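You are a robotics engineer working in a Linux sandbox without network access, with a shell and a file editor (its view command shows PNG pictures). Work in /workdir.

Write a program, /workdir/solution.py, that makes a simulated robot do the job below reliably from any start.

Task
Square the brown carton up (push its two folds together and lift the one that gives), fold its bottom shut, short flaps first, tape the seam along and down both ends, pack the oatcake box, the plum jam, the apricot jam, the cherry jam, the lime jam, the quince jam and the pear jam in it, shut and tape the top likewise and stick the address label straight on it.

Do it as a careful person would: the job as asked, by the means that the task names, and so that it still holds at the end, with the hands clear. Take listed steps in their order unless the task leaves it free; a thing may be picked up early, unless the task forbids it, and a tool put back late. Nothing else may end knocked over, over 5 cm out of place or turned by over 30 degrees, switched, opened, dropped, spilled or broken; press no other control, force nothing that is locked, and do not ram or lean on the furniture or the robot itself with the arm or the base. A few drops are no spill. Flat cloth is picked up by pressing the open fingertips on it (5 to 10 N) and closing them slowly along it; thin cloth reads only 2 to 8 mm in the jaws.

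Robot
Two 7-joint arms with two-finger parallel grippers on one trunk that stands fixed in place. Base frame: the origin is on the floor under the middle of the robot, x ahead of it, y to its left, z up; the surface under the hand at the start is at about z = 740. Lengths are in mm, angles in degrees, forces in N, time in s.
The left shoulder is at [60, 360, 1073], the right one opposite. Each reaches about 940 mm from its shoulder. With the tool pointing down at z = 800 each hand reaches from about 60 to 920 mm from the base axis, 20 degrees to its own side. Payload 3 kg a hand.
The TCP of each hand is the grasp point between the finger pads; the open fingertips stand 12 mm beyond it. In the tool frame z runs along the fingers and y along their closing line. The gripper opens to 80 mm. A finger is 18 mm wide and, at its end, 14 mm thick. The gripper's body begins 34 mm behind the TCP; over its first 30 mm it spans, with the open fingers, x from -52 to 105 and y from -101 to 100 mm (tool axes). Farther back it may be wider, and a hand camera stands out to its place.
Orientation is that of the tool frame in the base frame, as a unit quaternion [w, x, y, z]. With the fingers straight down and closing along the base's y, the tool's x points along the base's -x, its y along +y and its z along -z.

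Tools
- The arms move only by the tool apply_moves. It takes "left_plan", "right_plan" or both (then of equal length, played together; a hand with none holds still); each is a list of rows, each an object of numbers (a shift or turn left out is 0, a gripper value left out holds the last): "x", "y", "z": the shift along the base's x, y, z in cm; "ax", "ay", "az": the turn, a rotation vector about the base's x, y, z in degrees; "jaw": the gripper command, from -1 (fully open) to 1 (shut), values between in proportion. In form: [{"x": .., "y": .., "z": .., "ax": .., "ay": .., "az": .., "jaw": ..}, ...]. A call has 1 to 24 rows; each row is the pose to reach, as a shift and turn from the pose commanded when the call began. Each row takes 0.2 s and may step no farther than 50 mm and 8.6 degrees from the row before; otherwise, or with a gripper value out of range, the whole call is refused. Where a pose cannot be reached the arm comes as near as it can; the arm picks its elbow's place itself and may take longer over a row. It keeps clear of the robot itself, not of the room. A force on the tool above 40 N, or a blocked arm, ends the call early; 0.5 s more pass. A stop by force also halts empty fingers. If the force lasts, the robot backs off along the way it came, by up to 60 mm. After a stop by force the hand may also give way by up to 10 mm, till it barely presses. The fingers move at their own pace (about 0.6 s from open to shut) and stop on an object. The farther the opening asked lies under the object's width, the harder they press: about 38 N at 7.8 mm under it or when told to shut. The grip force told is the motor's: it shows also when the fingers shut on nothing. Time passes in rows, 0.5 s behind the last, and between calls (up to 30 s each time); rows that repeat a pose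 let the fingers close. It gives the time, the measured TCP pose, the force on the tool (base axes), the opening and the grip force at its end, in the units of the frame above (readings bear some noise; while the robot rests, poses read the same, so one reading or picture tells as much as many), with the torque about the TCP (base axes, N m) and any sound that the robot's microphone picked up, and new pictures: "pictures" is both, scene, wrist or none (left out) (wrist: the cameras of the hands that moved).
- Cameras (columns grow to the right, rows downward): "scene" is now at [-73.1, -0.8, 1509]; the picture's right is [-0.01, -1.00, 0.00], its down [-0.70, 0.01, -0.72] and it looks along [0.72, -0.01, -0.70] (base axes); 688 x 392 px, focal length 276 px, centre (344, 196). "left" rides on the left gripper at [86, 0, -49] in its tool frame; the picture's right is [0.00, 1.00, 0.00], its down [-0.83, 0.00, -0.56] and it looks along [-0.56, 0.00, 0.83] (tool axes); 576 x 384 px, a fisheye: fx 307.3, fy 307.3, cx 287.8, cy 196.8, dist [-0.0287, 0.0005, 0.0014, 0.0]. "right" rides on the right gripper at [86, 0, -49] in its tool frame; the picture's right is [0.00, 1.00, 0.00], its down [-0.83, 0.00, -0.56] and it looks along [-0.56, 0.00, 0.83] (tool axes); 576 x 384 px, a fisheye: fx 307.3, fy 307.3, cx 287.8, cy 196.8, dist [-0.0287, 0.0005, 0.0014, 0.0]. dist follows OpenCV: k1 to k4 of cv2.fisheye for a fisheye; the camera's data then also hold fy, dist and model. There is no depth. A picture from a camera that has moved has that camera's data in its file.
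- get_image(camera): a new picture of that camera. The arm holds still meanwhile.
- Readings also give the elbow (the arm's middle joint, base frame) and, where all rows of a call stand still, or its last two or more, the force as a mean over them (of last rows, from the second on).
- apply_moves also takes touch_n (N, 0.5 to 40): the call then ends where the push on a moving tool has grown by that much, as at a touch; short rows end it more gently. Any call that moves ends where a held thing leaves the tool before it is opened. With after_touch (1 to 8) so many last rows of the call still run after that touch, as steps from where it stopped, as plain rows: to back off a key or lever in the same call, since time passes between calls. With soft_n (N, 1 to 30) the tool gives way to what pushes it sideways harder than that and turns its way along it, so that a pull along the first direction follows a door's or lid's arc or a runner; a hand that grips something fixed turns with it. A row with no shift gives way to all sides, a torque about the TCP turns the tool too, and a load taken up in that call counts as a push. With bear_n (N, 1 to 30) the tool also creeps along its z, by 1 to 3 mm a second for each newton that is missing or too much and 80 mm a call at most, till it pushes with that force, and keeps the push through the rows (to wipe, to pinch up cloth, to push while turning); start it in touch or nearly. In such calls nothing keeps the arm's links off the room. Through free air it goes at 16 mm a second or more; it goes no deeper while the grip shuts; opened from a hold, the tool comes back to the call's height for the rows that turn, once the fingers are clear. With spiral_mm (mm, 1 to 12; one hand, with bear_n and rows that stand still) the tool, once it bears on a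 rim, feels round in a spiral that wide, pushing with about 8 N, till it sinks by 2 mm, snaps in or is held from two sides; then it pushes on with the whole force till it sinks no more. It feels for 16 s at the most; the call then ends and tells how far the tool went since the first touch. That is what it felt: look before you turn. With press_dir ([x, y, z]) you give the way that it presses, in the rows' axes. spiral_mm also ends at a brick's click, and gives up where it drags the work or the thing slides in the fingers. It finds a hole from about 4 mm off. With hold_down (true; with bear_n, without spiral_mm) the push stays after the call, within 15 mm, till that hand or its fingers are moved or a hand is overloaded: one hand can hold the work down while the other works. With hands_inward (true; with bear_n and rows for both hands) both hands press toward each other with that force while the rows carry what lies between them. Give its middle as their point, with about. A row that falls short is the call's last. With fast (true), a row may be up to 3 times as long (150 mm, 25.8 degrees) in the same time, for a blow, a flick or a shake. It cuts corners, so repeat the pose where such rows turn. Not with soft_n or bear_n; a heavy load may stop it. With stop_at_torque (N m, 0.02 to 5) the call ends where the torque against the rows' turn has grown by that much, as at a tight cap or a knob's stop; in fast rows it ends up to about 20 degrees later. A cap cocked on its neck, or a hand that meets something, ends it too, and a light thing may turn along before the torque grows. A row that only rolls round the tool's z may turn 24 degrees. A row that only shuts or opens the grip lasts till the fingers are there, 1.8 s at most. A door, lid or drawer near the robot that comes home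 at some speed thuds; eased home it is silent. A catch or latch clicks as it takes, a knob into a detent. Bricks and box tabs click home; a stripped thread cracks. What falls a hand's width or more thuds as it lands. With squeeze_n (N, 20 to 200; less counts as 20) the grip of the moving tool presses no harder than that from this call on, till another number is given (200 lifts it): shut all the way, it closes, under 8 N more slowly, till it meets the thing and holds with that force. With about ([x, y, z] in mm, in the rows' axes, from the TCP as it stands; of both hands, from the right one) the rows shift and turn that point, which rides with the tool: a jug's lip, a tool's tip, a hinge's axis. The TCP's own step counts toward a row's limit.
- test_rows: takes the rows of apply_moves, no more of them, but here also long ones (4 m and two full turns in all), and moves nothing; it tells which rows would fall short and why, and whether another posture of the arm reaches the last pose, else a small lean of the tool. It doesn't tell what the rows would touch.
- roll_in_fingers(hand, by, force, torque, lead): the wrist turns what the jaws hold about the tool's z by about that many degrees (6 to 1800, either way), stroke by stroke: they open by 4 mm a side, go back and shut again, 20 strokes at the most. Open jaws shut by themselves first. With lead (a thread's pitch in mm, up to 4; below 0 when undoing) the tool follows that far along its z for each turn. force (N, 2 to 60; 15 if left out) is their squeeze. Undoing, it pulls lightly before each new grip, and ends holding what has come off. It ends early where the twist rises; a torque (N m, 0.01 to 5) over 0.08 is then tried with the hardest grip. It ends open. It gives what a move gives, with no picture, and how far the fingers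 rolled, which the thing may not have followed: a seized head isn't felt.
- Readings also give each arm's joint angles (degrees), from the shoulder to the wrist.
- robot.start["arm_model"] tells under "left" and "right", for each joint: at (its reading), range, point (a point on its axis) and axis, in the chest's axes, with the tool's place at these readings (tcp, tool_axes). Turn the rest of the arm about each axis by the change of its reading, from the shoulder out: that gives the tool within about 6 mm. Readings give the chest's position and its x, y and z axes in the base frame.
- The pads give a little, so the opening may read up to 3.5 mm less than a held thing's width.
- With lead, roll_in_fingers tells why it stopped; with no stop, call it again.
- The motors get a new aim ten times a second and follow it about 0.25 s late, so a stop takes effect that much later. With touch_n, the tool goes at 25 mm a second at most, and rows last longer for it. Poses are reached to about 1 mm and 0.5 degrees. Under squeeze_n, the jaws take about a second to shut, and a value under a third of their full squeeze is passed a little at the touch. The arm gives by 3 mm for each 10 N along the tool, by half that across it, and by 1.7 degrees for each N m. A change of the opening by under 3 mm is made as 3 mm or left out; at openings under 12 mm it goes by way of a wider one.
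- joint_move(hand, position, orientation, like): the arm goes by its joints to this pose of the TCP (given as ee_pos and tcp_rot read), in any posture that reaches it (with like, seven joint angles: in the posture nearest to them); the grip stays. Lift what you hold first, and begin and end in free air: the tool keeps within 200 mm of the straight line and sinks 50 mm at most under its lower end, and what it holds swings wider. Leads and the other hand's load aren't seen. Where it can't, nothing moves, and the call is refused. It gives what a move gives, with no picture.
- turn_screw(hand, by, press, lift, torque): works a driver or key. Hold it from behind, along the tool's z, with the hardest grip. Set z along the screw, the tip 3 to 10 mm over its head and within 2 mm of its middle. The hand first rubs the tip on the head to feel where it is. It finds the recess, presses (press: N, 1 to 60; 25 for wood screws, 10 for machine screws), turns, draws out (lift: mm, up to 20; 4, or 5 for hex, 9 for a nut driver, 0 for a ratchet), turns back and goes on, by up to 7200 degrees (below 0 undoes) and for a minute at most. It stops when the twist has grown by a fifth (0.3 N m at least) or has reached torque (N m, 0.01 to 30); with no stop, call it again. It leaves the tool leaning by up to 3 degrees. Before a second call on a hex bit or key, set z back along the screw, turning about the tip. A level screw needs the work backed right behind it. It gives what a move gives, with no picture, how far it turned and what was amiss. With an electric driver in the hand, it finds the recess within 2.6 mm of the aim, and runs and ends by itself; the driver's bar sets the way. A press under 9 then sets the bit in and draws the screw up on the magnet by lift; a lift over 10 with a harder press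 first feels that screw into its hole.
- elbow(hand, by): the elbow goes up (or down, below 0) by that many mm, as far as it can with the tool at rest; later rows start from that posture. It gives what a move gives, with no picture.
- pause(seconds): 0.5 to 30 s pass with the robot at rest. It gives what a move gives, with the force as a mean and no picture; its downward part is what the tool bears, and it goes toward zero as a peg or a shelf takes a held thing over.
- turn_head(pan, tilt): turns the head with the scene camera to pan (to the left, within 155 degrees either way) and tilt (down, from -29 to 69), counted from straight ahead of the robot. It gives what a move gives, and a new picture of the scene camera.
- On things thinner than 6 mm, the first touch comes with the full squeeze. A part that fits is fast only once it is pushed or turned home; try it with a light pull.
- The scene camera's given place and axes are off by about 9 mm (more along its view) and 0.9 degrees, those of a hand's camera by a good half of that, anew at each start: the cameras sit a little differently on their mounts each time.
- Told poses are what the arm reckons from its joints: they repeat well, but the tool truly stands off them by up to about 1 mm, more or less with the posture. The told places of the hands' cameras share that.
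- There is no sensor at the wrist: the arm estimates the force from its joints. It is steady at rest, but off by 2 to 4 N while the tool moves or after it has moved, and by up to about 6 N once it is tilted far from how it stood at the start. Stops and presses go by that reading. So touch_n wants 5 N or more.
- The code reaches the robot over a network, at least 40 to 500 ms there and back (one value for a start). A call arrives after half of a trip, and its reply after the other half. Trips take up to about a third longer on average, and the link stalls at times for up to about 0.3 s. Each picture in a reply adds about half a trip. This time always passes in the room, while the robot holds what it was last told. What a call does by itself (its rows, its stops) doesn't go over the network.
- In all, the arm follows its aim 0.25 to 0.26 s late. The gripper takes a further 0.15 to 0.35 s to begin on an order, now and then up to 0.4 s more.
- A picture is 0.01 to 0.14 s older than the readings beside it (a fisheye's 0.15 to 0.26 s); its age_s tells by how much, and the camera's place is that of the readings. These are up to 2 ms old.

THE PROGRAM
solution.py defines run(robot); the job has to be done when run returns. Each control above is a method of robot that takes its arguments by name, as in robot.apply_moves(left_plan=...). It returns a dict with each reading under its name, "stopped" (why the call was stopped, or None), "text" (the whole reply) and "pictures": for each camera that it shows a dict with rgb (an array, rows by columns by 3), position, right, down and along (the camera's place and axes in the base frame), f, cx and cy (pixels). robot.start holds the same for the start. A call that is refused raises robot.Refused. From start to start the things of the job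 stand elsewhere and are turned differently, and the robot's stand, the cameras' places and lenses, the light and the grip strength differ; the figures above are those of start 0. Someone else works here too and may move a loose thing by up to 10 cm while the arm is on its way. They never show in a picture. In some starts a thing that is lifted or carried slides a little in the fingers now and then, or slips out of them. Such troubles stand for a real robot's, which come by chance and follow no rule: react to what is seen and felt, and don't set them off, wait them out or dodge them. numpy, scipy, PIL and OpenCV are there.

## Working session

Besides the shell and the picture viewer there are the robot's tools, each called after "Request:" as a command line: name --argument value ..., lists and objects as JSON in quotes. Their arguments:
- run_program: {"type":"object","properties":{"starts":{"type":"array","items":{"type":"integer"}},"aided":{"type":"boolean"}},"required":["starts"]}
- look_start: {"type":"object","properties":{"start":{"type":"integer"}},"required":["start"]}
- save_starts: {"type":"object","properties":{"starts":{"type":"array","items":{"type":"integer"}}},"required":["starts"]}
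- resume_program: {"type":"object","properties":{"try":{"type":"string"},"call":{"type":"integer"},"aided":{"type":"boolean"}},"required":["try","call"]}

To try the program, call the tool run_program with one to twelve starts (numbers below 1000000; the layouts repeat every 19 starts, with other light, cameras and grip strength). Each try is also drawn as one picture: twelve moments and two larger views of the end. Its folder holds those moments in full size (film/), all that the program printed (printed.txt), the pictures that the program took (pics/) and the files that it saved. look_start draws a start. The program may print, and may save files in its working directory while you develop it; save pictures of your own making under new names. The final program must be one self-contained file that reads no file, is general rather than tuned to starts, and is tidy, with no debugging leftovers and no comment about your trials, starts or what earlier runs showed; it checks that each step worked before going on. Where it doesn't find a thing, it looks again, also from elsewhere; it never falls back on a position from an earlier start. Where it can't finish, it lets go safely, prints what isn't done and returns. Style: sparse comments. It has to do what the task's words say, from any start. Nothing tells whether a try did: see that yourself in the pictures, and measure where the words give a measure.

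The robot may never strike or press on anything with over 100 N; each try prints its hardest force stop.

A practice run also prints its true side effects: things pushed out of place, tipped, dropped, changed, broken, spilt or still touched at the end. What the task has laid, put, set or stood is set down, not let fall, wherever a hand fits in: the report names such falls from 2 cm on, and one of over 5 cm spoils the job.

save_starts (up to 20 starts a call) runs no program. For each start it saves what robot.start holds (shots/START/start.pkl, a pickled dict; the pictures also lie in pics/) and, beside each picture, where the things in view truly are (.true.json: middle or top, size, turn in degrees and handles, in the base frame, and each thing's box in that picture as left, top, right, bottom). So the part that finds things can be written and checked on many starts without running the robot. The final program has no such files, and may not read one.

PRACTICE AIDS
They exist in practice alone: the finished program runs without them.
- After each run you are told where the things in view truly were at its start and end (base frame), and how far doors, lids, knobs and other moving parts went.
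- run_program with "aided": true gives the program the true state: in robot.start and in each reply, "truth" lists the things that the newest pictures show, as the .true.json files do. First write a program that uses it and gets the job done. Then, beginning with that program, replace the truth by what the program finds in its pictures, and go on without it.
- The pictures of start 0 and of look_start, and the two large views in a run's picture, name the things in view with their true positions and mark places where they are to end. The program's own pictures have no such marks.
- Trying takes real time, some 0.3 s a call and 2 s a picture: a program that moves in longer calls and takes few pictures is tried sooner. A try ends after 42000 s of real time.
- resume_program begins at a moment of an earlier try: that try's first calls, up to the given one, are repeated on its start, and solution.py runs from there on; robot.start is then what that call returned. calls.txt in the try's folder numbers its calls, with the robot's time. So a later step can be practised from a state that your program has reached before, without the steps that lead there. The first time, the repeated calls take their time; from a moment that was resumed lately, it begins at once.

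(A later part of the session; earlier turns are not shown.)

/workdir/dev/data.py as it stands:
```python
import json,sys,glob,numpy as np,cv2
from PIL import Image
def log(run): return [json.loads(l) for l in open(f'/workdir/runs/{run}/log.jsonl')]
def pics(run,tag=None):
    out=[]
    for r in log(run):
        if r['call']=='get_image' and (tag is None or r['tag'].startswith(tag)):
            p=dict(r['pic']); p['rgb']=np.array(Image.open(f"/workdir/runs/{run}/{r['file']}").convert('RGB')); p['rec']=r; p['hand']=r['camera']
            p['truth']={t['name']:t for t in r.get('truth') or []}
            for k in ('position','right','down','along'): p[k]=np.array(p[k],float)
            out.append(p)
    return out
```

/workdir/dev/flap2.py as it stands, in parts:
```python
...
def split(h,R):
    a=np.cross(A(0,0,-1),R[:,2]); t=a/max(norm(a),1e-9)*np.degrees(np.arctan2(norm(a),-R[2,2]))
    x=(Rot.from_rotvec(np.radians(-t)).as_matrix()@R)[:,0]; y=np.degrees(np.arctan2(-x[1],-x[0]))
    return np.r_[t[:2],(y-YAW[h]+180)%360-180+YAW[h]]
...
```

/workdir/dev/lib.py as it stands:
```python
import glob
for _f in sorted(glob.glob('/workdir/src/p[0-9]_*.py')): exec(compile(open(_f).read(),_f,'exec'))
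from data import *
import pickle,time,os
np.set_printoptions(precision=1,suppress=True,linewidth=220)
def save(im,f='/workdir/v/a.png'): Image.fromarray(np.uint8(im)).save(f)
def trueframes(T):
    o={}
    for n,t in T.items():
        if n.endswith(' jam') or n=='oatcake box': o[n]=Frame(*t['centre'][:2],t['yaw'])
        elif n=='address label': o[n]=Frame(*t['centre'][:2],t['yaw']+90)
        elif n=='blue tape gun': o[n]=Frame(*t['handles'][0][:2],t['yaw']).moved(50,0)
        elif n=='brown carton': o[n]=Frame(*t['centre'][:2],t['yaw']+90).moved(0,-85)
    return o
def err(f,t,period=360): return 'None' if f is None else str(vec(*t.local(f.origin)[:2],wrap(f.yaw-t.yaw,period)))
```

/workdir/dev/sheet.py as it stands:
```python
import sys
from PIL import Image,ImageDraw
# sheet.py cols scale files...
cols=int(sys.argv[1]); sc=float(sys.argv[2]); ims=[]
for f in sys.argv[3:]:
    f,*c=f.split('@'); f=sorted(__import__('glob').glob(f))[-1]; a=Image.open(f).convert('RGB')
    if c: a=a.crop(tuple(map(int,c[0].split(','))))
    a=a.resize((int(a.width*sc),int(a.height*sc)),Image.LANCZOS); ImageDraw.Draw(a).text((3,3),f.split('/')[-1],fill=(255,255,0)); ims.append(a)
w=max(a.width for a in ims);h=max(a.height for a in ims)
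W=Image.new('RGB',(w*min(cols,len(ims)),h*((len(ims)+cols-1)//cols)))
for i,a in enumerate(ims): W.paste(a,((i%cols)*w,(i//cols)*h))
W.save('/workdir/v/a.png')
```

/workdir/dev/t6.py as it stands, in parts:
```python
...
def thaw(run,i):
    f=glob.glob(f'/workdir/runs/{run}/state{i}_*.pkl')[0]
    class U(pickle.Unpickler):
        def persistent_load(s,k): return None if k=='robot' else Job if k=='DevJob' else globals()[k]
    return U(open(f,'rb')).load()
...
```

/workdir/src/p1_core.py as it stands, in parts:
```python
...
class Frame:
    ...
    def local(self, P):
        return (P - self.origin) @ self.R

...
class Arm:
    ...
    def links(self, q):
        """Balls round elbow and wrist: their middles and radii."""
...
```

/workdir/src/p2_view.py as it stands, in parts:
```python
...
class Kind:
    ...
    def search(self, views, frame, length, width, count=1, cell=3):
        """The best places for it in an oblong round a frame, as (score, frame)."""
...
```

```bash
cd /workdir; python3 dev/lg.py 071_start0 296 356 | sed 's/hardest press.*//' | cut -c1-230 | grep -v get_i | head -40; python3 dev/lg.py 071_start0 238 255 | sed 's/hardest press.*//' | cut -c1-230
```

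```text
296 apply pick:1225>grip:267>play:237 l[766 369 800]F[1 1 1]w49 r[595 -248 1034]F[0 0 0]w80 
297 apply pick:1231>shift:263>play:237 l[766 369 888]F[2 1 -2]w49 r[595 -248 1034]F[0 0 0]w80 
298 apply travel:730>glide:736>play:237 l[766 369 987]F[0 4 -2]w49 r[595 -248 1033]F[1 0 0]w80 
299 apply put:1240>travel:732>play:237 l[676 59 1001]F[2 2 0]w49 r[595 -249 1034]F[0 1 -1]w80 
300 apply stow:1600>put:1242>play:237 l[676 60 881]F[0 1 0]w49 r[595 -248 1034]F[-1 0 -1]w80 
301 apply put:1243>feel:273>play:237 l[678 58 832]F[-1 1 0]w49 r[595 -248 1034]F[-1 -1 -1]w80 the left forearm leant on something, up to 44 N / 
302 apply stow:1600>put:1245>play:237 l[676 59 1000]F[0 1 -3]w49 r[595 -248 1034]F[0 -1 -1]w80 the left forearm leant on something, up to 7 N / 
303 apply stow:1601>shift:263>play:237 l[708 256 1020]F[-1 0 -2]w49 r[595 -248 1034]F[0 0 -1]w80 
304 apply put:1240>travel:732>play:237 l[780 424 886]F[1 1 -1]w49 r[595 -248 1034]F[-1 -1 0]w80 
305 apply put:1243>feel:273>play:237 l[781 424 800]F[1 3 0]w49 r[595 -248 1034]F[-1 -1 0]w80 
306 apply put:1247>grip:267>play:237 l[780 424 800]F[1 3 0]w62 r[595 -248 1034]F[-1 -1 0]w80 
307 apply put:1250>shift:263>play:237 l[780 424 829]F[0 2 1]w62 r[595 -248 1034]F[-1 0 0]w80 
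308 apply put:1251>shift:263>play:237 l[780 423 892]F[1 2 0]w62 r[595 -248 1034]F[-1 -1 0]w80 
309 apply inspect:1176>travel:732>play:237 l[650 247 1034]F[1 2 0]w80 r[572 -248 1034]F[-2 0 -1]w80 
311 CARTON top 2 guess (611.7, -0.1, -9.1) [-58, -58, -18, -18] got (611.2, -0.8, -9.0) [-58, -58, -18, -16] 0.6 true (613.0, -0.5, -9.0) [-58, -58, -19, -17] [89.9]
312 apply pick:1214>travel:732>play:237 l[778 424 844]F[2 2 0]w80 r[572 -248 1033]F[-2 -1 0]w80 
313 apply pick:1215>glide:736>play:237 l[778 424 877]F[1 1 -2]w80 r[572 -248 1033]F[-2 -1 0]w80 
314 refind plum jam True moved 1.5 err [-1.5 -0.7  0. ]
315 apply fetch:1365>pick:1224>play:237 l[777 422 830]F[1 0 -2]w80 r[572 -248 1034]F[-1 -1 0]w80 
316 apply pick:1225>feel:273>play:237 l[778 422 799]F[1 1 -1]w80 r[572 -248 1033]F[-1 0 0]w80 
317 apply pick:1225>grip:267>play:237 l[778 422 799]F[2 1 -1]w50 r[572 -248 1033]F[-1 -1 0]w80 
318 apply pick:1231>shift:263>play:237 l[777 423 888]F[1 2 -3]w50 r[572 -248 1033]F[-1 -1 0]w80 
319 apply put:1240>travel:727>play:237 l[674 59 1020]F[1 2 -2]w50 r[572 -248 1033]F[0 -2 0]w80 
320 apply put:1240>travel:732>play:237 l[674 58 1001]F[1 1 -1]w50 r[572 -248 1033]F[0 -2 0]w80 
321 apply stow:1600>put:1242>play:237 l[675 59 881]F[1 2 -2]w50 r[572 -248 1033]F[0 -2 0]w80 
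322 apply put:1243>feel:273>play:237 l[679 56 830]F[3 2 -1]w50 r[572 -248 1033]F[1 -1 0]w80 the left forearm leant on something, up to 44 N / 
323 apply stow:1600>put:1245>play:237 l[675 59 1000]F[0 2 -1]w50 r[572 -248 1033]F[1 -1 -1]w80 the left forearm leant on something, up to 14 N / 
324 apply stow:1601>shift:263>play:237 l[705 256 1020]F[0 0 -2]w50 r[572 -248 1033]F[0 -1 0]w80 
325 apply put:1240>travel:732>play:237 l[802 448 887]F[0 2 -1]w50 r[572 -248 1033]F[-1 -1 0]w80 
326 apply put:1243>feel:273>play:237 l[804 447 800]F[0 1 2]w50 r[572 -248 1033]F[-1 -2 0]w80 
327 apply put:1247>grip:267>play:237 l[804 447 800]F[0 1 2]w64 r[572 -248 1033]F[-1 -2 0]w80 
328 apply put:1250>shift:263>play:237 l[803 448 829]F[0 2 0]w64 r[572 -248 1033]F[-1 -2 0]w80 
329 apply put:1251>shift:263>play:237 l[803 448 892]F[0 3 0]w64 r[572 -248 1033]F[-1 -1 0]w80 
330 apply inspect:1176>travel:732>play:237 l[650 247 1034]F[0 1 1]w80 r[572 -249 1033]F[-1 -2 0]w80 
332 CARTON top 2 guess (611.2, -0.8, -9.0) [-58, -58, -18, -18] got (611.7, -0.5, -9.1) [-58, -58, -18, -14] 0.6 true (613.0, -0.5, -9.0) [-58, -58, -19, -15] [89.9]
333 apply pick:1214>travel:727>play:237 l[802 448 844]F[2 3 2]w80 r[572 -249 1033]F[-1 0 1]w80 
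334 joint travel:729>take_posture:741>reposture:291 l[804 447 844]F[2 2 -1]w80 r[572 -249 1033]F[0 0 0]w80 
335 apply pick:1214>travel:732>play:237 l[804 447 845]F[3 2 -1]w80 r[572 -249 1033]F[0 0 1]w80 
336 apply pick:1215>glide:736>play:237 l[804 447 878]F[2 0 1]w80 r[572 -249 1033]F[0 -1 1]w80 
337 refind plum jam True moved 1.5 err [-0.4  0.1  0. ]
238 apply begin:1428>travel:732>play:237 l[635 166 999]F[3 1 -3]w72 r[599 -168 999]F[0 0 -1]w72 
239 apply tumble:1490>play:237 l[635 165 975]F[3 0 -3]w72 r[599 -168 975]F[0 1 -2]w72 the left forearm leant on something, up to 21 N / row 4 (left hand): the arm was blocked
240 apply back_out:1434>shift:263>play:237 l[634 164 976]F[3 0 -2]w72 r[599 -168 977]F[0 1 -1]w72 the left forearm leant on something, up to 26 N / row 2 (left hand): the arm was blocked
241 apply back_out:1434>shift:263>play:237 l[634 165 977]F[3 0 -2]w72 r[599 -170 978]F[1 0 -2]w72 the left forearm leant on something, up to 35 N / 
242 apply back_out:1434>shift:263>play:237 l[633 165 978]F[3 1 -1]w72 r[599 -170 980]F[0 0 -1]w72 the left forearm leant on something, up to 17 N / 
243 apply inspect:1176>travel:727>play:237 l[645 248 1036]F[0 1 -1]w72 r[599 -170 979]F[0 1 -2]w72 the left forearm leant on something, up to 10 N / 
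244 apply inspect:1176>travel:732>play:237 l[645 247 1036]F[0 1 -1]w80 r[591 -251 1036]F[0 1 0]w80 
245 get_i tumble:1497>inspect:1177>view:1113  
246 get_i tumble:1497>inspect:1177>view:1113  
246 CARTON bottom 2 guess (617.4, -1.8, -6.1) [90, 90, 90, 90] got (616.9, -3.4, -5.9) [88, 118, 88, 88] 0.72 true (618.5, -3.0, -5.9) [90, 90, 90, 90] [89.9]
247 apply begin:1428>travel:732>play:237 l[635 165 1000]F[1 0 -3]w72 r[599 -172 1000]F[0 0 -2]w72 
248 apply tumble:1490>play:237 l[633 150 850]F[3 0 -4]w72 r[601 -156 850]F[0 0 0]w72 
249 apply tumble:1491>play:237 l[632 134 849]F[3 11 -3]w72 r[604 -140 849]F[-2 -10 0]w71 
250 apply tumble:1492>play:237 l[633 133 849]F[3 16 -2]w72 r[604 -140 849]F[-3 -14 1]w71 
251 apply tumble:1500>play:237 l[631 133 918]F[6 15 -5]w72 r[606 -138 918]F[-2 -14 -1]w72 
252 apply tumble:1500>play:237 l[628 134 918]F[4 15 -6]w72 r[608 -137 919]F[0 -14 -2]w72 
253 apply tumble:1500>play:237 l[627 137 832]F[2 16 -4]w72 r[608 -137 832]F[0 -15 -2]w72 
254 apply tumble:1503>play:237 l[626 145 824]F[2 0 -3]w72 r[606 -146 825]F[0 2 -2]w72 
255 apply tumble:1504>play:237 l[628 171 974]F[3 0 -3]w72 r[604 -172 975]F[0 0 -2]w72 
255 STEP 7 spreading the top flaps wall 762
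```

```bash
cd /workdir; python3 dev/sheet.py 2 1 'runs/071_start0/p199*' 'runs/071_start0/p200*' 'runs/071_start0/p236*' 'runs/071_start0/p237*' 'runs/071_start13/p244*' 'runs/071_start13/p245*'; python3 dev/lg.py 071_start13 'STEP|CARTON|FAIL' | cut -c1-200
```

```text
0 STEP 0 looking round wall 0
15 STEP 1 making room wall 22
73 STEP 2 squaring the carton wall 139
77 CARTON lying 2 guess (700.7, 95.6, 23.7) [0] got (695.1, 93.6, 23.3) [0] 0.43 true (697.5, 95.0, 22.7) [2] [2.0]
81 CARTON lying 2 guess (700.7, 95.6, 23.7) [0] got (698.2, 93.4, 22.9) [4] 0.84 true (697.5, 95.0, 22.7) [2] [2.0]
88 CARTON lying 2 guess (698.2, 93.4, 22.9) [0] got (694.3, 93.0, 23.4) [0] 0.43 true (697.5, 95.0, 22.7) [2] [2.0]
92 CARTON lying 2 guess (698.2, 93.4, 22.9) [0] got (698.1, 93.7, 22.7) [4] 0.84 true (697.5, 95.0, 22.7) [2] [2.0]
99 CARTON lying 2 guess (698.1, 93.7, 22.7) [0] got (694.6, 92.3, 22.3) [0] 0.43 true (697.5, 95.0, 22.7) [2] [2.0]
103 CARTON lying 2 guess (698.1, 93.7, 22.7) [0] got (698.8, 93.7, 22.6) [4] 0.83 true (697.5, 95.0, 22.7) [2] [2.0]
121 CARTON lying 2 guess (684.6, 36.9, 22.6) [85] got (687.1, 29.7, 22.5) [82] 0.69 true (687.5, 29.0, 22.4) [80] [80.3]
121 STEP 3 standing it bottom up wall 249
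133 STEP 4 shutting the bottom wall 288
142 CARTON bottom 2 guess (622.0, -4.2, -4.0) [0, 0, 0, 0] got (623.1, -4.3, -3.5) [0, 0, 0, 0] 0.75 true (622.5, -4.5, -3.5) [0, 0, 0, 0] [89.6]
149 CARTON bottom 2 guess (623.1, -4.3, -3.5) [50, 50, 0, 0] got (623.5, -3.9, -3.5) [48, 50, 0, 0] 0.73 true (622.5, -4.5, -3.5) [50, 52, 0, 0] [89.3]
161 CARTON bottom 2 guess (623.5, -3.9, -3.5) [85, 85, 25, 25] got (622.8, -3.1, -4.5) [84, 84, 28, 28] 0.78 true (623.0, -4.5, -4.7) [85, 85, 28, 28] [89.9]
169 CARTON bottom 2 guess (622.8, -3.1, -4.5) [87, 87, 44, 44] got (622.8, -3.1, -5.0) [85, 84, 44, 44] 0.8 true (622.5, -4.5, -4.9) [87, 87, 43, 44] [89.9]
169 STEP 5 taping the bottom wall 385
208 CARTON bottom 2 guess (622.8, -3.1, -5.0) [90, 90, 90, 90] got (623.4, -4.7, -4.9) [70, 100, 90, 90] 0.77 true (623.5, -5.5, -4.9) [90, 90, 90, 90] [89.9]
245 CARTON bottom 2 guess (623.4, -4.7, -4.9) [90, 90, 90, 90] got (623.3, -5.7, -4.9) [108, 70, 90, 90] 0.75 true (623.0, -6.5, -4.7) [90, 90, 90, 90] [89.9]
245 FAIL <lambda>:1660>tape:1536 Trouble('the tape does not hold the seam')
```

View /workdir/v/a.png

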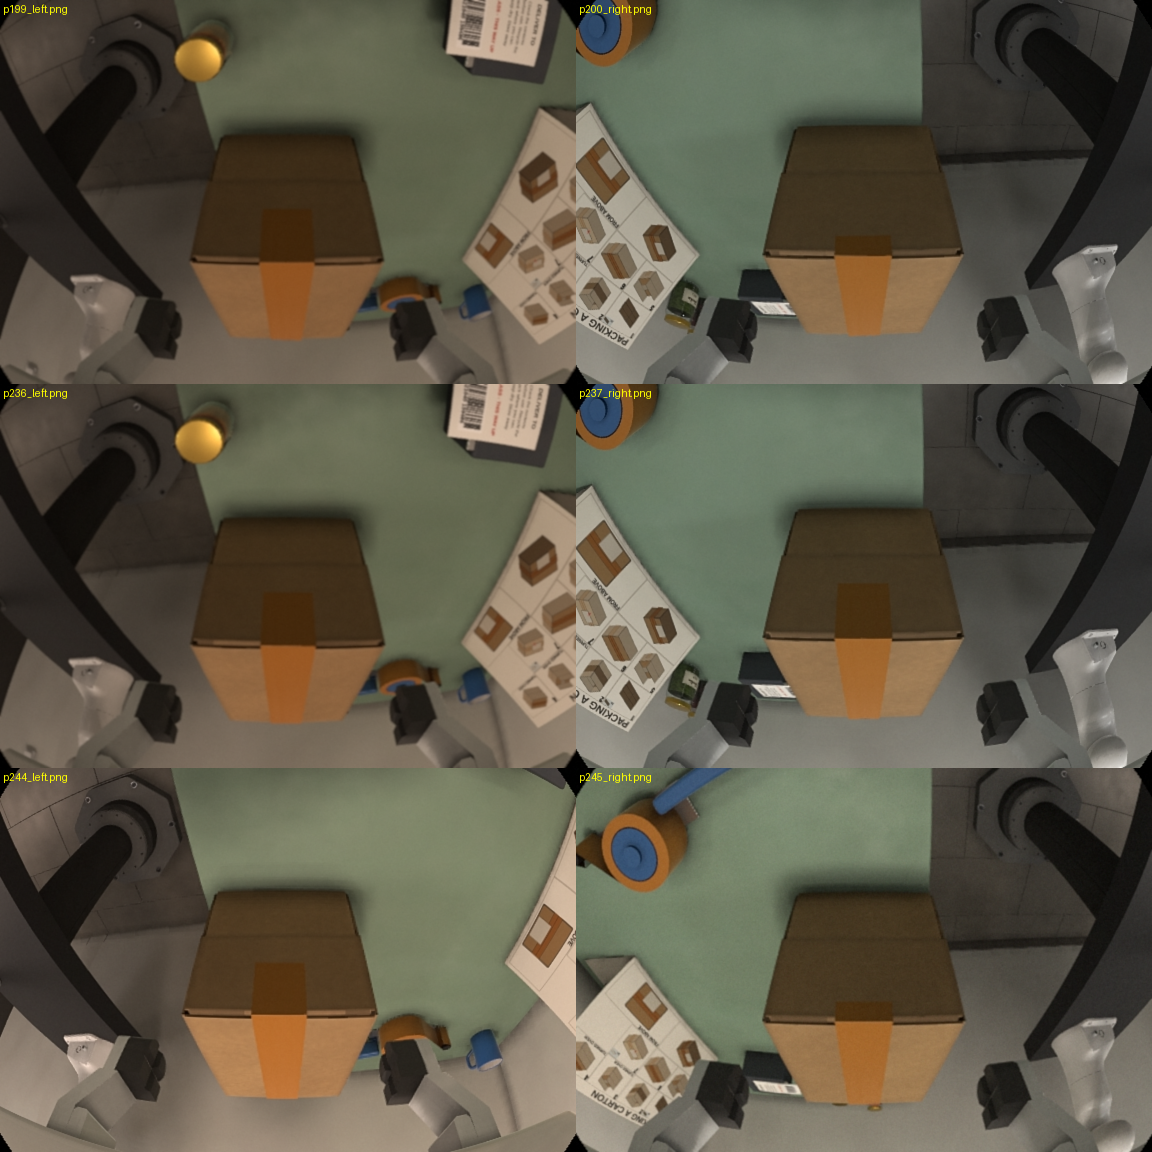

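```bash
cd /workdir; for r in 0 13 3; do echo == $r; python3 dev/lg.py 071_start$r 160 245 | sed 's/hardest press.*//' | grep -E 'run_tape|press' | grep -v get_ready | cut -c1-200 | awk '{$2="";print}' | head -34| grep -v 'l\[.*zzzz' | sed 's/tape:[0-9]*>run_//' | awk 'NR<=7 || (NR>=16 && NR<=23)'; done
```

```text
== 0
177  tape:1550>play:237 l[625 67 944]F[1 1 10]w39 r[595 -221 1051]F[0 -2 -5]w22
178  tape:1552>play:237 l[625 67 944]F[1 1 10]w39 r[598 -190 1050]F[-1 -6 -5]w22
179  tape:1553>play:237 l[625 67 944]F[1 1 9]w39 r[601 -165 1120]F[-1 -3 3]w22 heard: rip, rip
180  tape:1555>play:237 l[625 67 944]F[1 1 9]w40 r[611 -67 1120]F[-1 -3 3]w22 heard: rip, rip, rip
181  tape:1556>play:237 l[624 67 951]F[0 0 -1]w40 r[611 -67 1120]F[-1 -3 3]w22
182  tape:1557>play:237 l[614 411 1229]F[0 1 -1]w80 r[611 -67 1120]F[-1 -3 3]w22
183  tape:1558>play:237 l[614 412 1228]F[1 1 -1]w80 r[630 114 1109]F[-1 -4 12]w22 heard: rip, rip
215  tape:1552>play:237 l[625 65 944]F[0 4 9]w40 r[599 -191 1050]F[-2 -8 -3]w22
216  tape:1553>play:237 l[625 66 944]F[0 3 9]w40 r[601 -165 1119]F[-1 -4 1]w22 heard: rip, rip, rip
217  press:285>shift:263>play:237 l[625 65 944]F[0 3 9]w40 r[601 -165 1119]F[-1 -5 4]w22
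218  tape:1555>play:237 l[624 66 944]F[0 4 9]w40 r[611 -67 1119]F[-1 -4 3]w22 heard: rip, rip, rip
219  tape:1556>play:237 l[623 65 950]F[1 2 -1]w40 r[611 -67 1119]F[-2 -3 3]w22
220  tape:1557>play:237 l[612 410 1228]F[1 1 -2]w80 r[611 -67 1119]F[-2 -3 2]w22
221  tape:1558>play:237 l[612 410 1228]F[0 1 -2]w80 r[628 114 1109]F[-3 -4 10]w22 heard: rip, rip
222  tape:1558>play:237 l[612 410 1228]F[0 2 -2]w80 r[644 270 1043]F[-2 -1 1]w22 heard: rip, rip, rip
== 13
183  tape:1550>play:237 l[630 65 944]F[0 2 9]w40 r[603 -224 1052]F[-4 2 -1]w22
184  tape:1552>play:237 l[630 65 944]F[0 2 9]w40 r[607 -193 1051]F[-5 -2 -2]w22
185  tape:1553>play:237 l[630 65 944]F[0 2 9]w40 r[608 -167 1118]F[-3 0 -2]w22 heard: rip
186  press:285>shift:263>play:237 l[630 65 944]F[0 2 9]w40 r[608 -167 1117]F[-4 0 -2]w22
187  press:285>shift:263>play:237 l[630 65 944]F[0 2 9]w40 r[608 -167 1115]F[-3 1 -2]w22
188  press:285>shift:263>play:237 l[630 65 944]F[0 2 8]w40 r[608 -167 1114]F[-3 1 2]w22
189  tape:1555>play:237 l[630 65 944]F[0 2 8]w40 r[616 -70 1114]F[-3 -1 1]w22 heard: rip, rip, rip
198  tape:1563>play:237 l[616 439 1250]F[1 0 0]w80 r[647 273 1024]F[-4 2 -2]w22
199  run_tape:1564>handle:1270>play:237 l[617 439 1249]F[1 1 0]w80 r[613 -122 1235]F[-3 2 -3]w22
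221  tape:1550>play:237 l[630 62 944]F[0 1 9]w41 r[604 -226 1052]F[-3 2 -2]w22
222  tape:1552>play:237 l[630 62 944]F[0 1 9]w41 r[608 -194 1052]F[-4 -2 -1]w22
223  tape:1553>play:237 l[630 62 944]F[1 1 8]w41 r[609 -169 1121]F[-2 0 4]w22 heard: rip
224  press:285>shift:263>play:237 l[630 62 944]F[1 1 8]w41 r[609 -169 1121]F[-2 0 5]w22
225  press:285>shift:263>play:237 l[630 62 944]F[1 1 8]w41 r[609 -169 1120]F[-3 -1 6]w22
226  tape:1555>play:237 l[630 62 944]F[1 1 8]w41 r[617 -72 1121]F[-3 0 7]w22 heard: rip, rip, rip
== 3
184  tape:1550>play:237 l[630 64 944]F[0 -1 10]w40 r[600 -224 1054]F[-3 -4 -3]w22
185  tape:1552>play:237 l[630 64 944]F[0 -1 10]w40 r[603 -193 1054]F[-2 -10 -2]w22
186  tape:1553>play:237 l[630 64 944]F[0 -1 10]w40 r[606 -167 1121]F[-2 -5 -4]w22 heard: rip, rip
187  press:285>shift:263>play:237 l[630 64 944]F[1 -1 10]w40 r[606 -167 1121]F[-2 -6 1]w22 heard: rip
188  press:285>shift:263>play:237 l[630 64 943]F[1 -1 10]w40 r[606 -168 1120]F[-2 -6 3]w22
189  press:285>shift:263>play:237 l[630 64 943]F[1 -1 10]w40 r[605 -168 1120]F[-2 -6 5]w22
190  tape:1555>play:237 l[630 64 943]F[0 -1 10]w40 r[615 -78 1120]F[0 -7 4]w22 right hand out of reach, approached as far as the arm can: row 13 (row 13: the arm would meet the othe
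```

```bash
cd /workdir; cat dev/t6.py | head -40; python3 - <<'E'
import json
for l in open('runs/071_start0/log.jsonl'):
    r=json.loads(l)
    if r['n'] in (237,238,239,247,248,300,301,321,322) and 'left_ee_pos' in r: print(r['n'],r['left_ee_pos'],r['left_joint angles'],r['left_elbow'],r['right_joint angles'])
E
cat runs/071_start0/calls.txt | sed -n '238,241p;300,303p' | cut -c1-300; ls runs/071_start0/film
```

```text
from lib import *
import io
def thaw(run,i):
    f=glob.glob(f'/workdir/runs/{run}/state{i}_*.pkl')[0]
    class U(pickle.Unpickler):
        def persistent_load(s,k): return None if k=='robot' else Job if k=='DevJob' else globals()[k]
    return U(open(f,'rb')).load()
def view_of(job,p): return View(p,job.green[p['hand']],job.mounts[p['hand']])
def draw(v,P,col=(255,0,0),im=None):
    im=v.rgb.copy()*1.6 if im is None else im
    for u in v.project(P): cv2.circle(im,tuple(np.int32(u*16)),12,col,-1,shift=4)
    return np.clip(im,0,255)
if __name__=='__main__':
  ims=[]
  for run,ns in (('068_start0',(129,)),('068_start3',(140,147))):
    job=thaw(run,1)
    TT={}
    for p in pics(run):
        TT.update(p['truth'])
        if p['rec']['n'] in ns:
            v=view_of(job,p); T=trueframes(TT); g=T['blue tape gun']; ims.append(draw(v,g.points(GUN.P)))
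  save(np.hstack(ims))
238 [634.7, 165.8, 998.8] [-46.6, 37.8, 54.4, 113.2, 55.1, 64.0, -128.0] [268.0, 481.9, 1292.9] [-35.2, 18.3, 38.8, 127.2, 81.8, 66.5, -139.6]
239 [634.8, 164.6, 975.1] [-45.2, 40.3, 52.9, 112.9, 54.3, 62.6, -129.7] [278.0, 486.1, 1282.0] [-34.2, 21.7, 37.9, 126.8, 81.4, 65.0, -142.0]
247 [634.9, 164.6, 999.8] [-39.7, 33.3, 45.9, 112.5, 60.9, 68.6, -130.7] [268.2, 456.0, 1306.1] [-33.5, 17.9, 36.5, 126.9, 81.4, 67.7, -139.5]
248 [633.2, 150.3, 849.6] [-32.2, 51.7, 39.5, 107.4, 56.7, 60.6, -140.8] [331.1, 469.0, 1218.9] [-27.1, 40.3, 31.9, 120.4, 79.9, 59.2, -153.6]
300 [675.8, 59.7, 881.4] [54.7, 35.6, -28.7, 108.8, -0.5, 24.0, 22.2] [233.0, 185.0, 1288.0] [-27.9, 0.9, 36.4, 124.6, 16.6, 52.6, -87.2]
301 [678.2, 57.5, 832.5] [52.5, 41.5, -26.3, 107.5, 0.9, 18.8, 22.9] [250.0, 172.1, 1260.9] [-27.9, 0.9, 36.3, 124.6, 16.6, 52.6, -87.2]
321 [674.9, 58.6, 880.9] [49.9, 34.3, -23.8, 108.6, -7.3, 24.6, 26.9] [239.9, 197.1, 1291.1] [-27.5, -4.3, 36.0, 129.8, 20.7, 51.0, -85.0]
322 [678.7, 56.5, 830.4] [48.5, 40.7, -22.4, 107.1, -6.4, 19.0, 28.1] [257.9, 182.9, 1262.9] [-27.5, -4.3, 36.0, 129.8, 20.7, 51.0, -85.0]
238 573.0 s apply_moves
239 574.3 s apply_moves
240 575.3 s apply_moves
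241 576.3 s apply_moves
300 705.4 s apply_moves
301 708.7 s apply_moves
302 711.1 s apply_moves
303 713.0 s apply_moves
00_0s.png
01_40s.png
02_66s.png
03_103s.png
04_140s.png
05_205s.png
06_256s.png
07_363s.png
08_450s.png
09_628s.png
10_734s.png
11_823s.png
```

```bash
cd /workdir; python3 - <<'E'
import json
for run,ns in (('071_start0',(239,301,302,322)),('071_start3',(190,))):
  for l in open(f'runs/{run}/log.jsonl'):
    r=json.loads(l)
    if r['n'] in ns and 'left_ee_pos' in r: print(r['n'],r['note'],r['stopped'],r['left_joint angles'],r['right_joint angles'],'\n')
E
cd dev; cat lib.py | head -60; cat > t15.py <<'E'
from t6 import *
import re
np.set_printoptions(precision=0,suppress=True,linewidth=220)
for f in sorted(glob.glob('/workdir/runs/0[5-9]*/log.jsonl')):
    run=f.split('/')[-2]
    st=sorted(glob.glob(f'/workdir/runs/{run}/state*.pkl'))
    job=None
    for l in open(f):
        r=json.loads(l)
        m=re.search(r'the (left|right) ([\w ]+) leant on ([\w ]+), up to (\d+) N',r.get('note',''))
        if m:
            if job is None:
                try: job=thaw(run,int(st[0].split('state')[1].split('_')[0]))
                except Exception as e: print(run,'no state',e); break
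            h=m[1]; q=np.array(r[h+'_joint angles']); b=job.bot
            P,rad=b.arms[h].links(q[None]); P=P[0]
            print(run,r['n'],m[0][4:],'q',q,'wall',b.half_width+15-abs(b.table.local(P)[:,1])-rad,'z',P[:,2]-rad)
E
python3 t15.py
```

```text
239 the left forearm leant on something, up to 21 N / stopped in row 4 (left hand): the arm was blocked; the commanded pose is now the measured one stopped in row 4 (left hand): the arm was blocked; the commanded pose is now the measured one [-45.2, 40.3, 52.9, 112.9, 54.3, 62.6, -129.7] [-34.2, 21.7, 37.9, 126.8, 81.4, 65.0, -142.0] 

301 the left forearm leant on something, up to 44 N / hardest press of base, trunk or arm so far: 43 N / stopped in row 14 (left hand): the arm was blocked (forearm on something outside); the commanded pose is now the measured one stopped in row 14 (left hand): the arm was blocked (forearm on something outside); the commanded pose is now the measured one [52.5, 41.5, -26.3, 107.5, 0.9, 18.8, 22.9] [-27.9, 0.9, 36.3, 124.6, 16.6, 52.6, -87.2] 

302 the left forearm leant on something, up to 7 N / hardest press of base, trunk or arm so far: 43 N None [57.3, 24.1, -31.8, 106.1, -5.6, 37.8, 22.9] [-27.9, 0.9, 36.3, 124.6, 16.6, 52.6, -87.2] 

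322 the left forearm leant on something, up to 44 N / hardest press of base, trunk or arm so far: 43 N / stopped in row 14 (left hand): the arm was blocked (forearm on something outside); the commanded pose is now the measured one stopped in row 14 (left hand): the arm was blocked (forearm on something outside); the commanded pose is now the measured one [48.5, 40.7, -22.4, 107.1, -6.4, 19.0, 28.1] [-27.5, -4.3, 36.0, 129.8, 20.7, 51.0, -85.0] 

190 right hand out of reach, approached as far as the arm can: row 13 (row 13: the arm would meet the other arm; short by 8.0 mm and 0.0 degrees) / heard: rip, rip, rip None [47.6, 24.9, -27.8, 109.5, 51.5, 51.9, -107.6] [-1.1, -0.3, 36.2, 130.8, -124.5, 51.3, -30.1] 

import glob
for _f in sorted(glob.glob('/workdir/src/p[0-9]_*.py')): exec(compile(open(_f).read(),_f,'exec'))
from data import *
import pickle,time,os
np.set_printoptions(precision=1,suppress=True,linewidth=220)
def save(im,f='/workdir/v/a.png'): Image.fromarray(np.uint8(im)).save(f)
def trueframes(T):
    o={}
    for n,t in T.items():
        if n.endswith(' jam') or n=='oatcake box': o[n]=Frame(*t['centre'][:2],t['yaw'])
        elif n=='address label': o[n]=Frame(*t['centre'][:2],t['yaw']+90)
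        elif n=='blue tape gun': o[n]=Frame(*t['handles'][0][:2],t['yaw']).moved(50,0)
        elif n=='brown carton': o[n]=Frame(*t['centre'][:2],t['yaw']+90).moved(0,-85)
    return o
def err(f,t,period=360): return 'None' if f is None else str(vec(*t.local(f.origin)[:2],wrap(f.yaw-t.yaw,period)))
070_start11 128 right wrist leant on something, up to 42 N q [ 14.  34. -28. 103.  86. 107. 103.] wall [141. 124. 186.  71.  32.  13. 126.] z [1264. 1281. 1218. 1249. 1084.  996.  963.]
071_start0 239 left forearm leant on something, up to 21 N q [ -45.   40.   53.  113.   54.   63. -130.] wall [ 28.  19.   6. 108. 168. 197. 278.] z [1242. 1255. 1189. 1251.  969. 1066.  937.]
071_start0 240 left forearm leant on something, up to 26 N q [ -45.   40.   53.  113.   54.   63. -130.] wall [ 29.  20.   6. 109. 169. 198. 280.] z [1242. 1256. 1190. 1251.  969. 1067.  938.]
071_start0 241 left forearm leant on something, up to 35 N q [ -45.   40.   53.  113.   54.   63. -130.] wall [ 28.  19.   5. 108. 167. 196. 278.] z [1243. 1256. 1190. 1252.  970. 1067.  938.]
071_start0 242 left forearm leant on something, up to 17 N q [ -46.   40.   53.  113.   54.   63. -130.] wall [ 29.  19.   6. 109. 167. 196. 278.] z [1244. 1258. 1192. 1253.  971. 1069.  940.]
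071_start0 243 left forearm leant on something, up to 10 N q [-26.  12.  35. 112.   9.  58. -92.] wall [146. 157. 110. 228. 176. 302. 268.] z [1310. 1366. 1300. 1314. 1164. 1195. 1073.]
071_start0 301 left forearm leant on something, up to 44 N q [ 52.  42. -26. 108.   1.  19.  23.] wall [340. 408. 322. 419. 402. 509. 492.] z [1238. 1233. 1216. 1181.  961.  924.  865.]
071_start0 302 left forearm leant on something, up to 7 N q [ 57.  24. -32. 106.  -6.  38.  23.] wall [283. 348. 270. 374. 404. 511. 492.] z [1290. 1325. 1284. 1258. 1133. 1095. 1034.]
071_start0 322 left forearm leant on something, up to 44 N q [ 48.  41. -22. 107.  -6.  19.  28.] wall [328. 394. 309. 410. 401. 501. 493.] z [1241. 1236. 1216. 1186.  963.  923.  862.]
071_start0 323 left forearm leant on something, up to 14 N q [ 51.  23. -25. 106. -10.  38.  26.] wall [269. 333. 258. 363. 402. 505. 492.] z [1293. 1329. 1284. 1264. 1134. 1094. 1032.]
071_start0 346 left forearm leant on something, up to 42 N q [ 56.  43. -30. 107.   6.  19.  20.] wall [351. 421. 333. 429. 405. 517. 492.] z [1233. 1228. 1215. 1175.  961.  925.  867.]
071_start0 347 left forearm leant on something, up to 10 N q [ 62.  25. -37. 106.  -2.  37.  20.] wall [294. 360. 280. 384. 405. 515. 492.] z [1287. 1322. 1284. 1253. 1129. 1093. 1032.]
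071_start11 143 right wrist leant on something, up to 19 N q [-141.  -52.  122.  106.  112.  113.   14.] wall [254. 245. 270. 182.  40.  35. 121.] z [1195. 1200. 1131. 1211. 1040.  949.  912.]
071_start11 144 right wrist leant on something, up to 36 N q [-139.  -52.  119.  106.  111.  112.    7.] wall [261. 253. 276. 190.  46.  36. 121.] z [1195. 1203. 1132. 1214. 1053.  962.  921.]
```

```bash
cd /workdir; python3 dev/lg.py 07 THINGS | cut -c1-330; python3 dev/lg.py 071_start11 'STEP|CARTON|FAIL|REFIND' | cut -c1-200;  python3 dev/lg.py 071_start11 112 146 | sed 's/hardest press[^/]*//' | grep -v get_i | cut -c1-250
```

```text
== 070_start0
15 THINGS [('oatca', 718, 251, 57), ('label', 844, 295, 0), ('tape ', 794, -395, 10), ('flat ', 720, -16, 1), ('lime ', 598, -341, 0), ('quinc', 592, -466, 0), ('cherr', 625, 432, 0), ('plum ', 765, 368, 0), ('pear ', 689, -287, 0), ('apric', 562, 235, 0)] table 525 -15 0.0 600.0
== 070_start11
15 THINGS [('oatca', 666, 418, -14), ('label', 931, 381, 6), ('tape ', 912, -325, 22), ('flat ', 707, 107, -2), ('plum ', 777, 540, 0), ('lime ', 650, -209, 0), ('quinc', 644, -320, 0), ('apric', 665, 531, 0), ('cherr', 788, 363, 0), ('pear ', 732, -203, 0)] table 580 85 -0.0 600.0
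== 070_start13
15 THINGS [('oatca', 620, 498, 0), ('label', 878, 376, -9), ('tape ', 798, -304, 13), ('flat ', 700, 95, 24), ('quinc', 585, -283, 0), ('cherr', 953, 233, 0), ('lime ', 593, -158, 0), ('apric', 745, 552, 0), ('plum ', 717, 401, 0), ('pear ', 756, -165, 0)] table 530 85 0.0 600.0
== 070_start3
15 THINGS [('oatca', 793, 325, 31), ('label', 941, 266, 9), ('tape ', 818, -372, 0), ('flat ', 691, -9, 1), ('lime ', 597, -289, 0), ('plum ', 792, 430, 0), ('quinc', 629, -397, 0), ('apric', 600, 345, 0), ('cherr', 681, 261, 0), ('pear ', 683, -254, 0)] table 530 -15 -0.0 600.0
== 071_start0
15 THINGS [('oatca', 718, 251, 57), ('label', 844, 295, 0), ('tape ', 794, -395, 10), ('flat ', 720, -16, 1), ('lime ', 598, -341, 0), ('quinc', 592, -466, 0), ('cherr', 625, 433, 0), ('plum ', 765, 368, 0), ('apric', 562, 235, 0), ('pear ', 689, -287, 0)] table 524 -14 -0.6 600.8614556518222
== 071_start11
15 THINGS [('oatca', 667, 419, -14), ('label', 930, 381, 6), ('tape ', 912, -324, 22), ('flat ', 707, 107, -2), ('plum ', 778, 540, 0), ('lime ', 650, -209, 0), ('quinc', 644, -320, 0), ('apric', 666, 531, 0), ('cherr', 788, 363, 0), ('pear ', 732, -203, 0)] table 580 85 -0.0 600.0
== 071_start13
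15 THINGS [('oatca', 620, 498, 0), ('label', 878, 376, -8), ('tape ', 798, -304, 13), ('flat ', 701, 96, 24), ('cherr', 955, 232, 0), ('quinc', 585, -283, 0), ('lime ', 593, -158, 0), ('apric', 745, 553, 0), ('plum ', 717, 402, 0), ('pear ', 756, -165, 0)] table 530 88 0.0 597.5
== 071_start3
15 THINGS [('oatca', 792, 325, 31), ('label', 941, 267, 9), ('tape ', 818, -372, 0), ('flat ', 691, -9, 1), ('lime ', 597, -289, 0), ('quinc', 629, -396, 0), ('plum ', 792, 431, 0), ('apric', 600, 344, 0), ('cherr', 681, 261, 0), ('pear ', 683, -254, 0)] table 530 -15 -0.0 600.0
0 STEP 0 looking round wall 0
15 STEP 1 making room wall 24
82 REFIND pear jam False moved 0.0 err [-1.4  0.1  0. ]
82 STEP 2 squaring the carton wall 170
86 CARTON lying 2 guess (706.9, 107.3, -2.1) [0] got (701.9, 108.2, -2.3) [0] 0.43 true (705.0, 107.0, -2.9) [2] [2.0]
90 CARTON lying 2 guess (706.9, 107.3, -2.1) [0] got (704.4, 107.1, -3.1) [4] 0.82 true (705.0, 107.0, -2.9) [2] [2.0]
93 REFIND pear jam False moved 0.0 err [-1.4  0.1  0. ]
97 CARTON lying 2 guess (704.4, 107.1, -3.1) [0] got (694.1, 108.8, -3.0) [0] 0.43 true (705.0, 107.0, -2.9) [2] [2.0]
101 CARTON lying 2 guess (704.4, 107.1, -3.1) [0] got (704.0, 106.5, -3.3) [4] 0.81 true (705.0, 107.0, -2.9) [2] [2.0]
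104 REFIND pear jam False moved 0.0 err [-1.4  0.1  0. ]
108 CARTON lying 2 guess (704.0, 106.5, -3.3) [0] got (697.7, 108.3, -3.1) [0] 0.44 true (705.0, 107.0, -2.9) [2] [2.0]
112 CARTON lying 2 guess (704.0, 106.5, -3.3) [0] got (704.4, 106.5, -3.3) [4] 0.82 true (705.0, 107.0, -2.9) [2] [2.0]
115 REFIND pear jam False moved 0.0 err [-1.4  0.1  0. ]
130 CARTON lying 2 guess (697.5, -60.3, 0.0) [85] got (699.6, -62.1, -1.0) [82] 0.66 true (700.5, -64.0, -0.2) [81] [81.1]
130 STEP 3 standing it bottom up wall 284
144 FAIL <lambda>:1658>tumble:1497>inspect:1176>travel:732>play:237>send:252>check_stop:259 Stopped('stopped in row 3 (right hand): the arm was blocked')
112 CARTON lying 2 guess (704.0, 106.5, -3.3) [0] got (704.4, 106.5, -3.3) [4] 0.82 true (705.0, 107.0, -2.9) [2] [2.0]
113 apply look_over:1283>travel:732>play:237 l[620 395 1051]F[1 2 0]w80 r[620 -225 1050]F[-1 0 0]w79 
115 REFIND pear jam False moved 0.0 err [-1.4  0.1  0. ]
116 apply square:1448>open_out:1473>play:237 l[679 358 884]F[-1 1 0]w47 r[663 -162 884]F[-1 -2 2]w50 
117 apply square:1448>open_out:1473>play:237 l[717 318 757]F[2 24 1]w47 r[694 -106 755]F[-5 -24 3]w47 
118 apply square:1448>open_out:1474>play:237 l[713 283 754]F[2 12 -1]w47 r[694 -113 854]F[-3 -10 4]w47 
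119 apply square:1448>open_out:1474>play:237 l[703 175 756]F[2 8 -1]w47 r[697 -155 909]F[-2 -6 5]w47 
120 apply square:1448>open_out:1474>play:237 l[698 102 755]F[0 3 -1]w47 r[698 -146 914]F[-2 -3 6]w47 
121 apply square:1448>open_out:1476>play:237 l[698 102 755]F[0 4 -2]w47 r[699 -144 910]F[-3 0 16]w47 
122 apply square:1448>open_out:1477>play:237 l[697 191 907]F[-1 1 0]w47 r[698 -145 904]F[-1 0 6]w47 
123 apply square:1448>open_out:1478>play:237 l[697 190 906]F[-1 1 0]w47 r[698 -97 881]F[-1 -2 0]w47 
124 apply square:1448>open_out:1480>play:237 l[697 190 906]F[-1 1 0]w47 r[699 -70 866]F[-2 -2 -1]w47 row 9 (right hand): changed by as much as was asked
125 apply square:1448>open_out:1481>play:237 l[697 190 906]F[0 1 0]w47 r[698 -150 917]F[-1 -1 -2]w47 
126 apply square:1448>open_out:1481>play:237 l[697 190 906]F[0 1 0]w47 r[698 -239 983]F[-1 -2 -2]w47 
127 apply inspect:1176>travel:727>play:237 l[697 190 906]F[0 0 0]w47 r[698 -311 1030]F[-1 -1 0]w47 
128 apply inspect:1176>travel:732>play:237 l[697 189 1031]F[-1 0 0]w80 r[698 -311 1030]F[-1 0 1]w80 
130 CARTON lying 2 guess (697.5, -60.3, 0.0) [85] got (699.6, -62.1, -1.0) [82] 0.66 true (700.5, -64.0, -0.2) [81] [81.1]
130 STEP 3 standing it bottom up wall 284
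131 apply begin:1428>travel:727>play:237 l[631 124 935]F[0 2 0]w80 r[698 -311 1030]F[-1 -1 0]w80 
132 apply begin:1428>travel:727>play:237 l[701 106 981]F[-2 1 2]w80 r[698 -311 1030]F[-2 -1 1]w80 
133 joint travel:729>take_posture:741>reposture:291 l[701 106 981]F[0 0 0]w80 r[698 -311 1030]F[-2 -2 -1]w80 
134 apply begin:1428>travel:727>play:237 l[701 106 981]F[0 0 3]w80 r[672 -250 972]F[-2 -1 -1]w80 
135 apply begin:1428>travel:727>play:237 l[701 106 981]F[0 2 0]w80 r[696 -231 981]F[0 2 -2]w80 
136 joint travel:729>take_posture:741>reposture:291 l[701 106 981]F[-1 2 1]w80 r[695 -230 981]F[0 2 0]w80 
137 apply begin:1428>travel:732>play:237 l[702 107 981]F[1 2 0]w71 r[695 -231 981]F[1 1 -1]w72 
138 apply tumble:1490>play:237 l[701 92 830]F[-1 1 1]w71 r[695 -216 831]F[0 2 1]w72 
139 apply tumble:1491>play:237 l[702 70 831]F[-1 2 -1]w71 r[696 -194 831]F[0 -1 0]w72 
140 apply tumble:1492>play:237 l[700 67 831]F[0 2 0]w71 r[696 -191 831]F[1 0 -1]w72 
141 apply back_out:1434>shift:263>play:237 l[701 77 856]F[-1 2 0]w71 r[696 -201 856]F[0 2 -2]w72 
142 apply back_out:1434>shift:263>play:237 l[701 112 871]F[-1 0 1]w71 r[695 -236 871]F[-1 2 -2]w72 
143 apply back_out:1434>shift:263>play:237 l[702 129 957]F[-1 2 1]w71 r[694 -251 955]F[0 2 -2]w72 the right wrist leant on something, up to 19 N / row 9 (right hand): the arm was blocked
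144 apply inspect:1176>travel:732>play:237 l[702 133 961]F[-1 1 1]w80 r[694 -253 958]F[0 3 -1]w80 the right wrist leant on something, up to 36 N / row 3 (right hand): the arm was blocked
144 FAIL <lambda>:1658>tumble:1497>inspect:1176>travel:732>play:237>send:252>check_stop:259 Stopped('stopped in row 3 (right hand): the arm was blocked')
```

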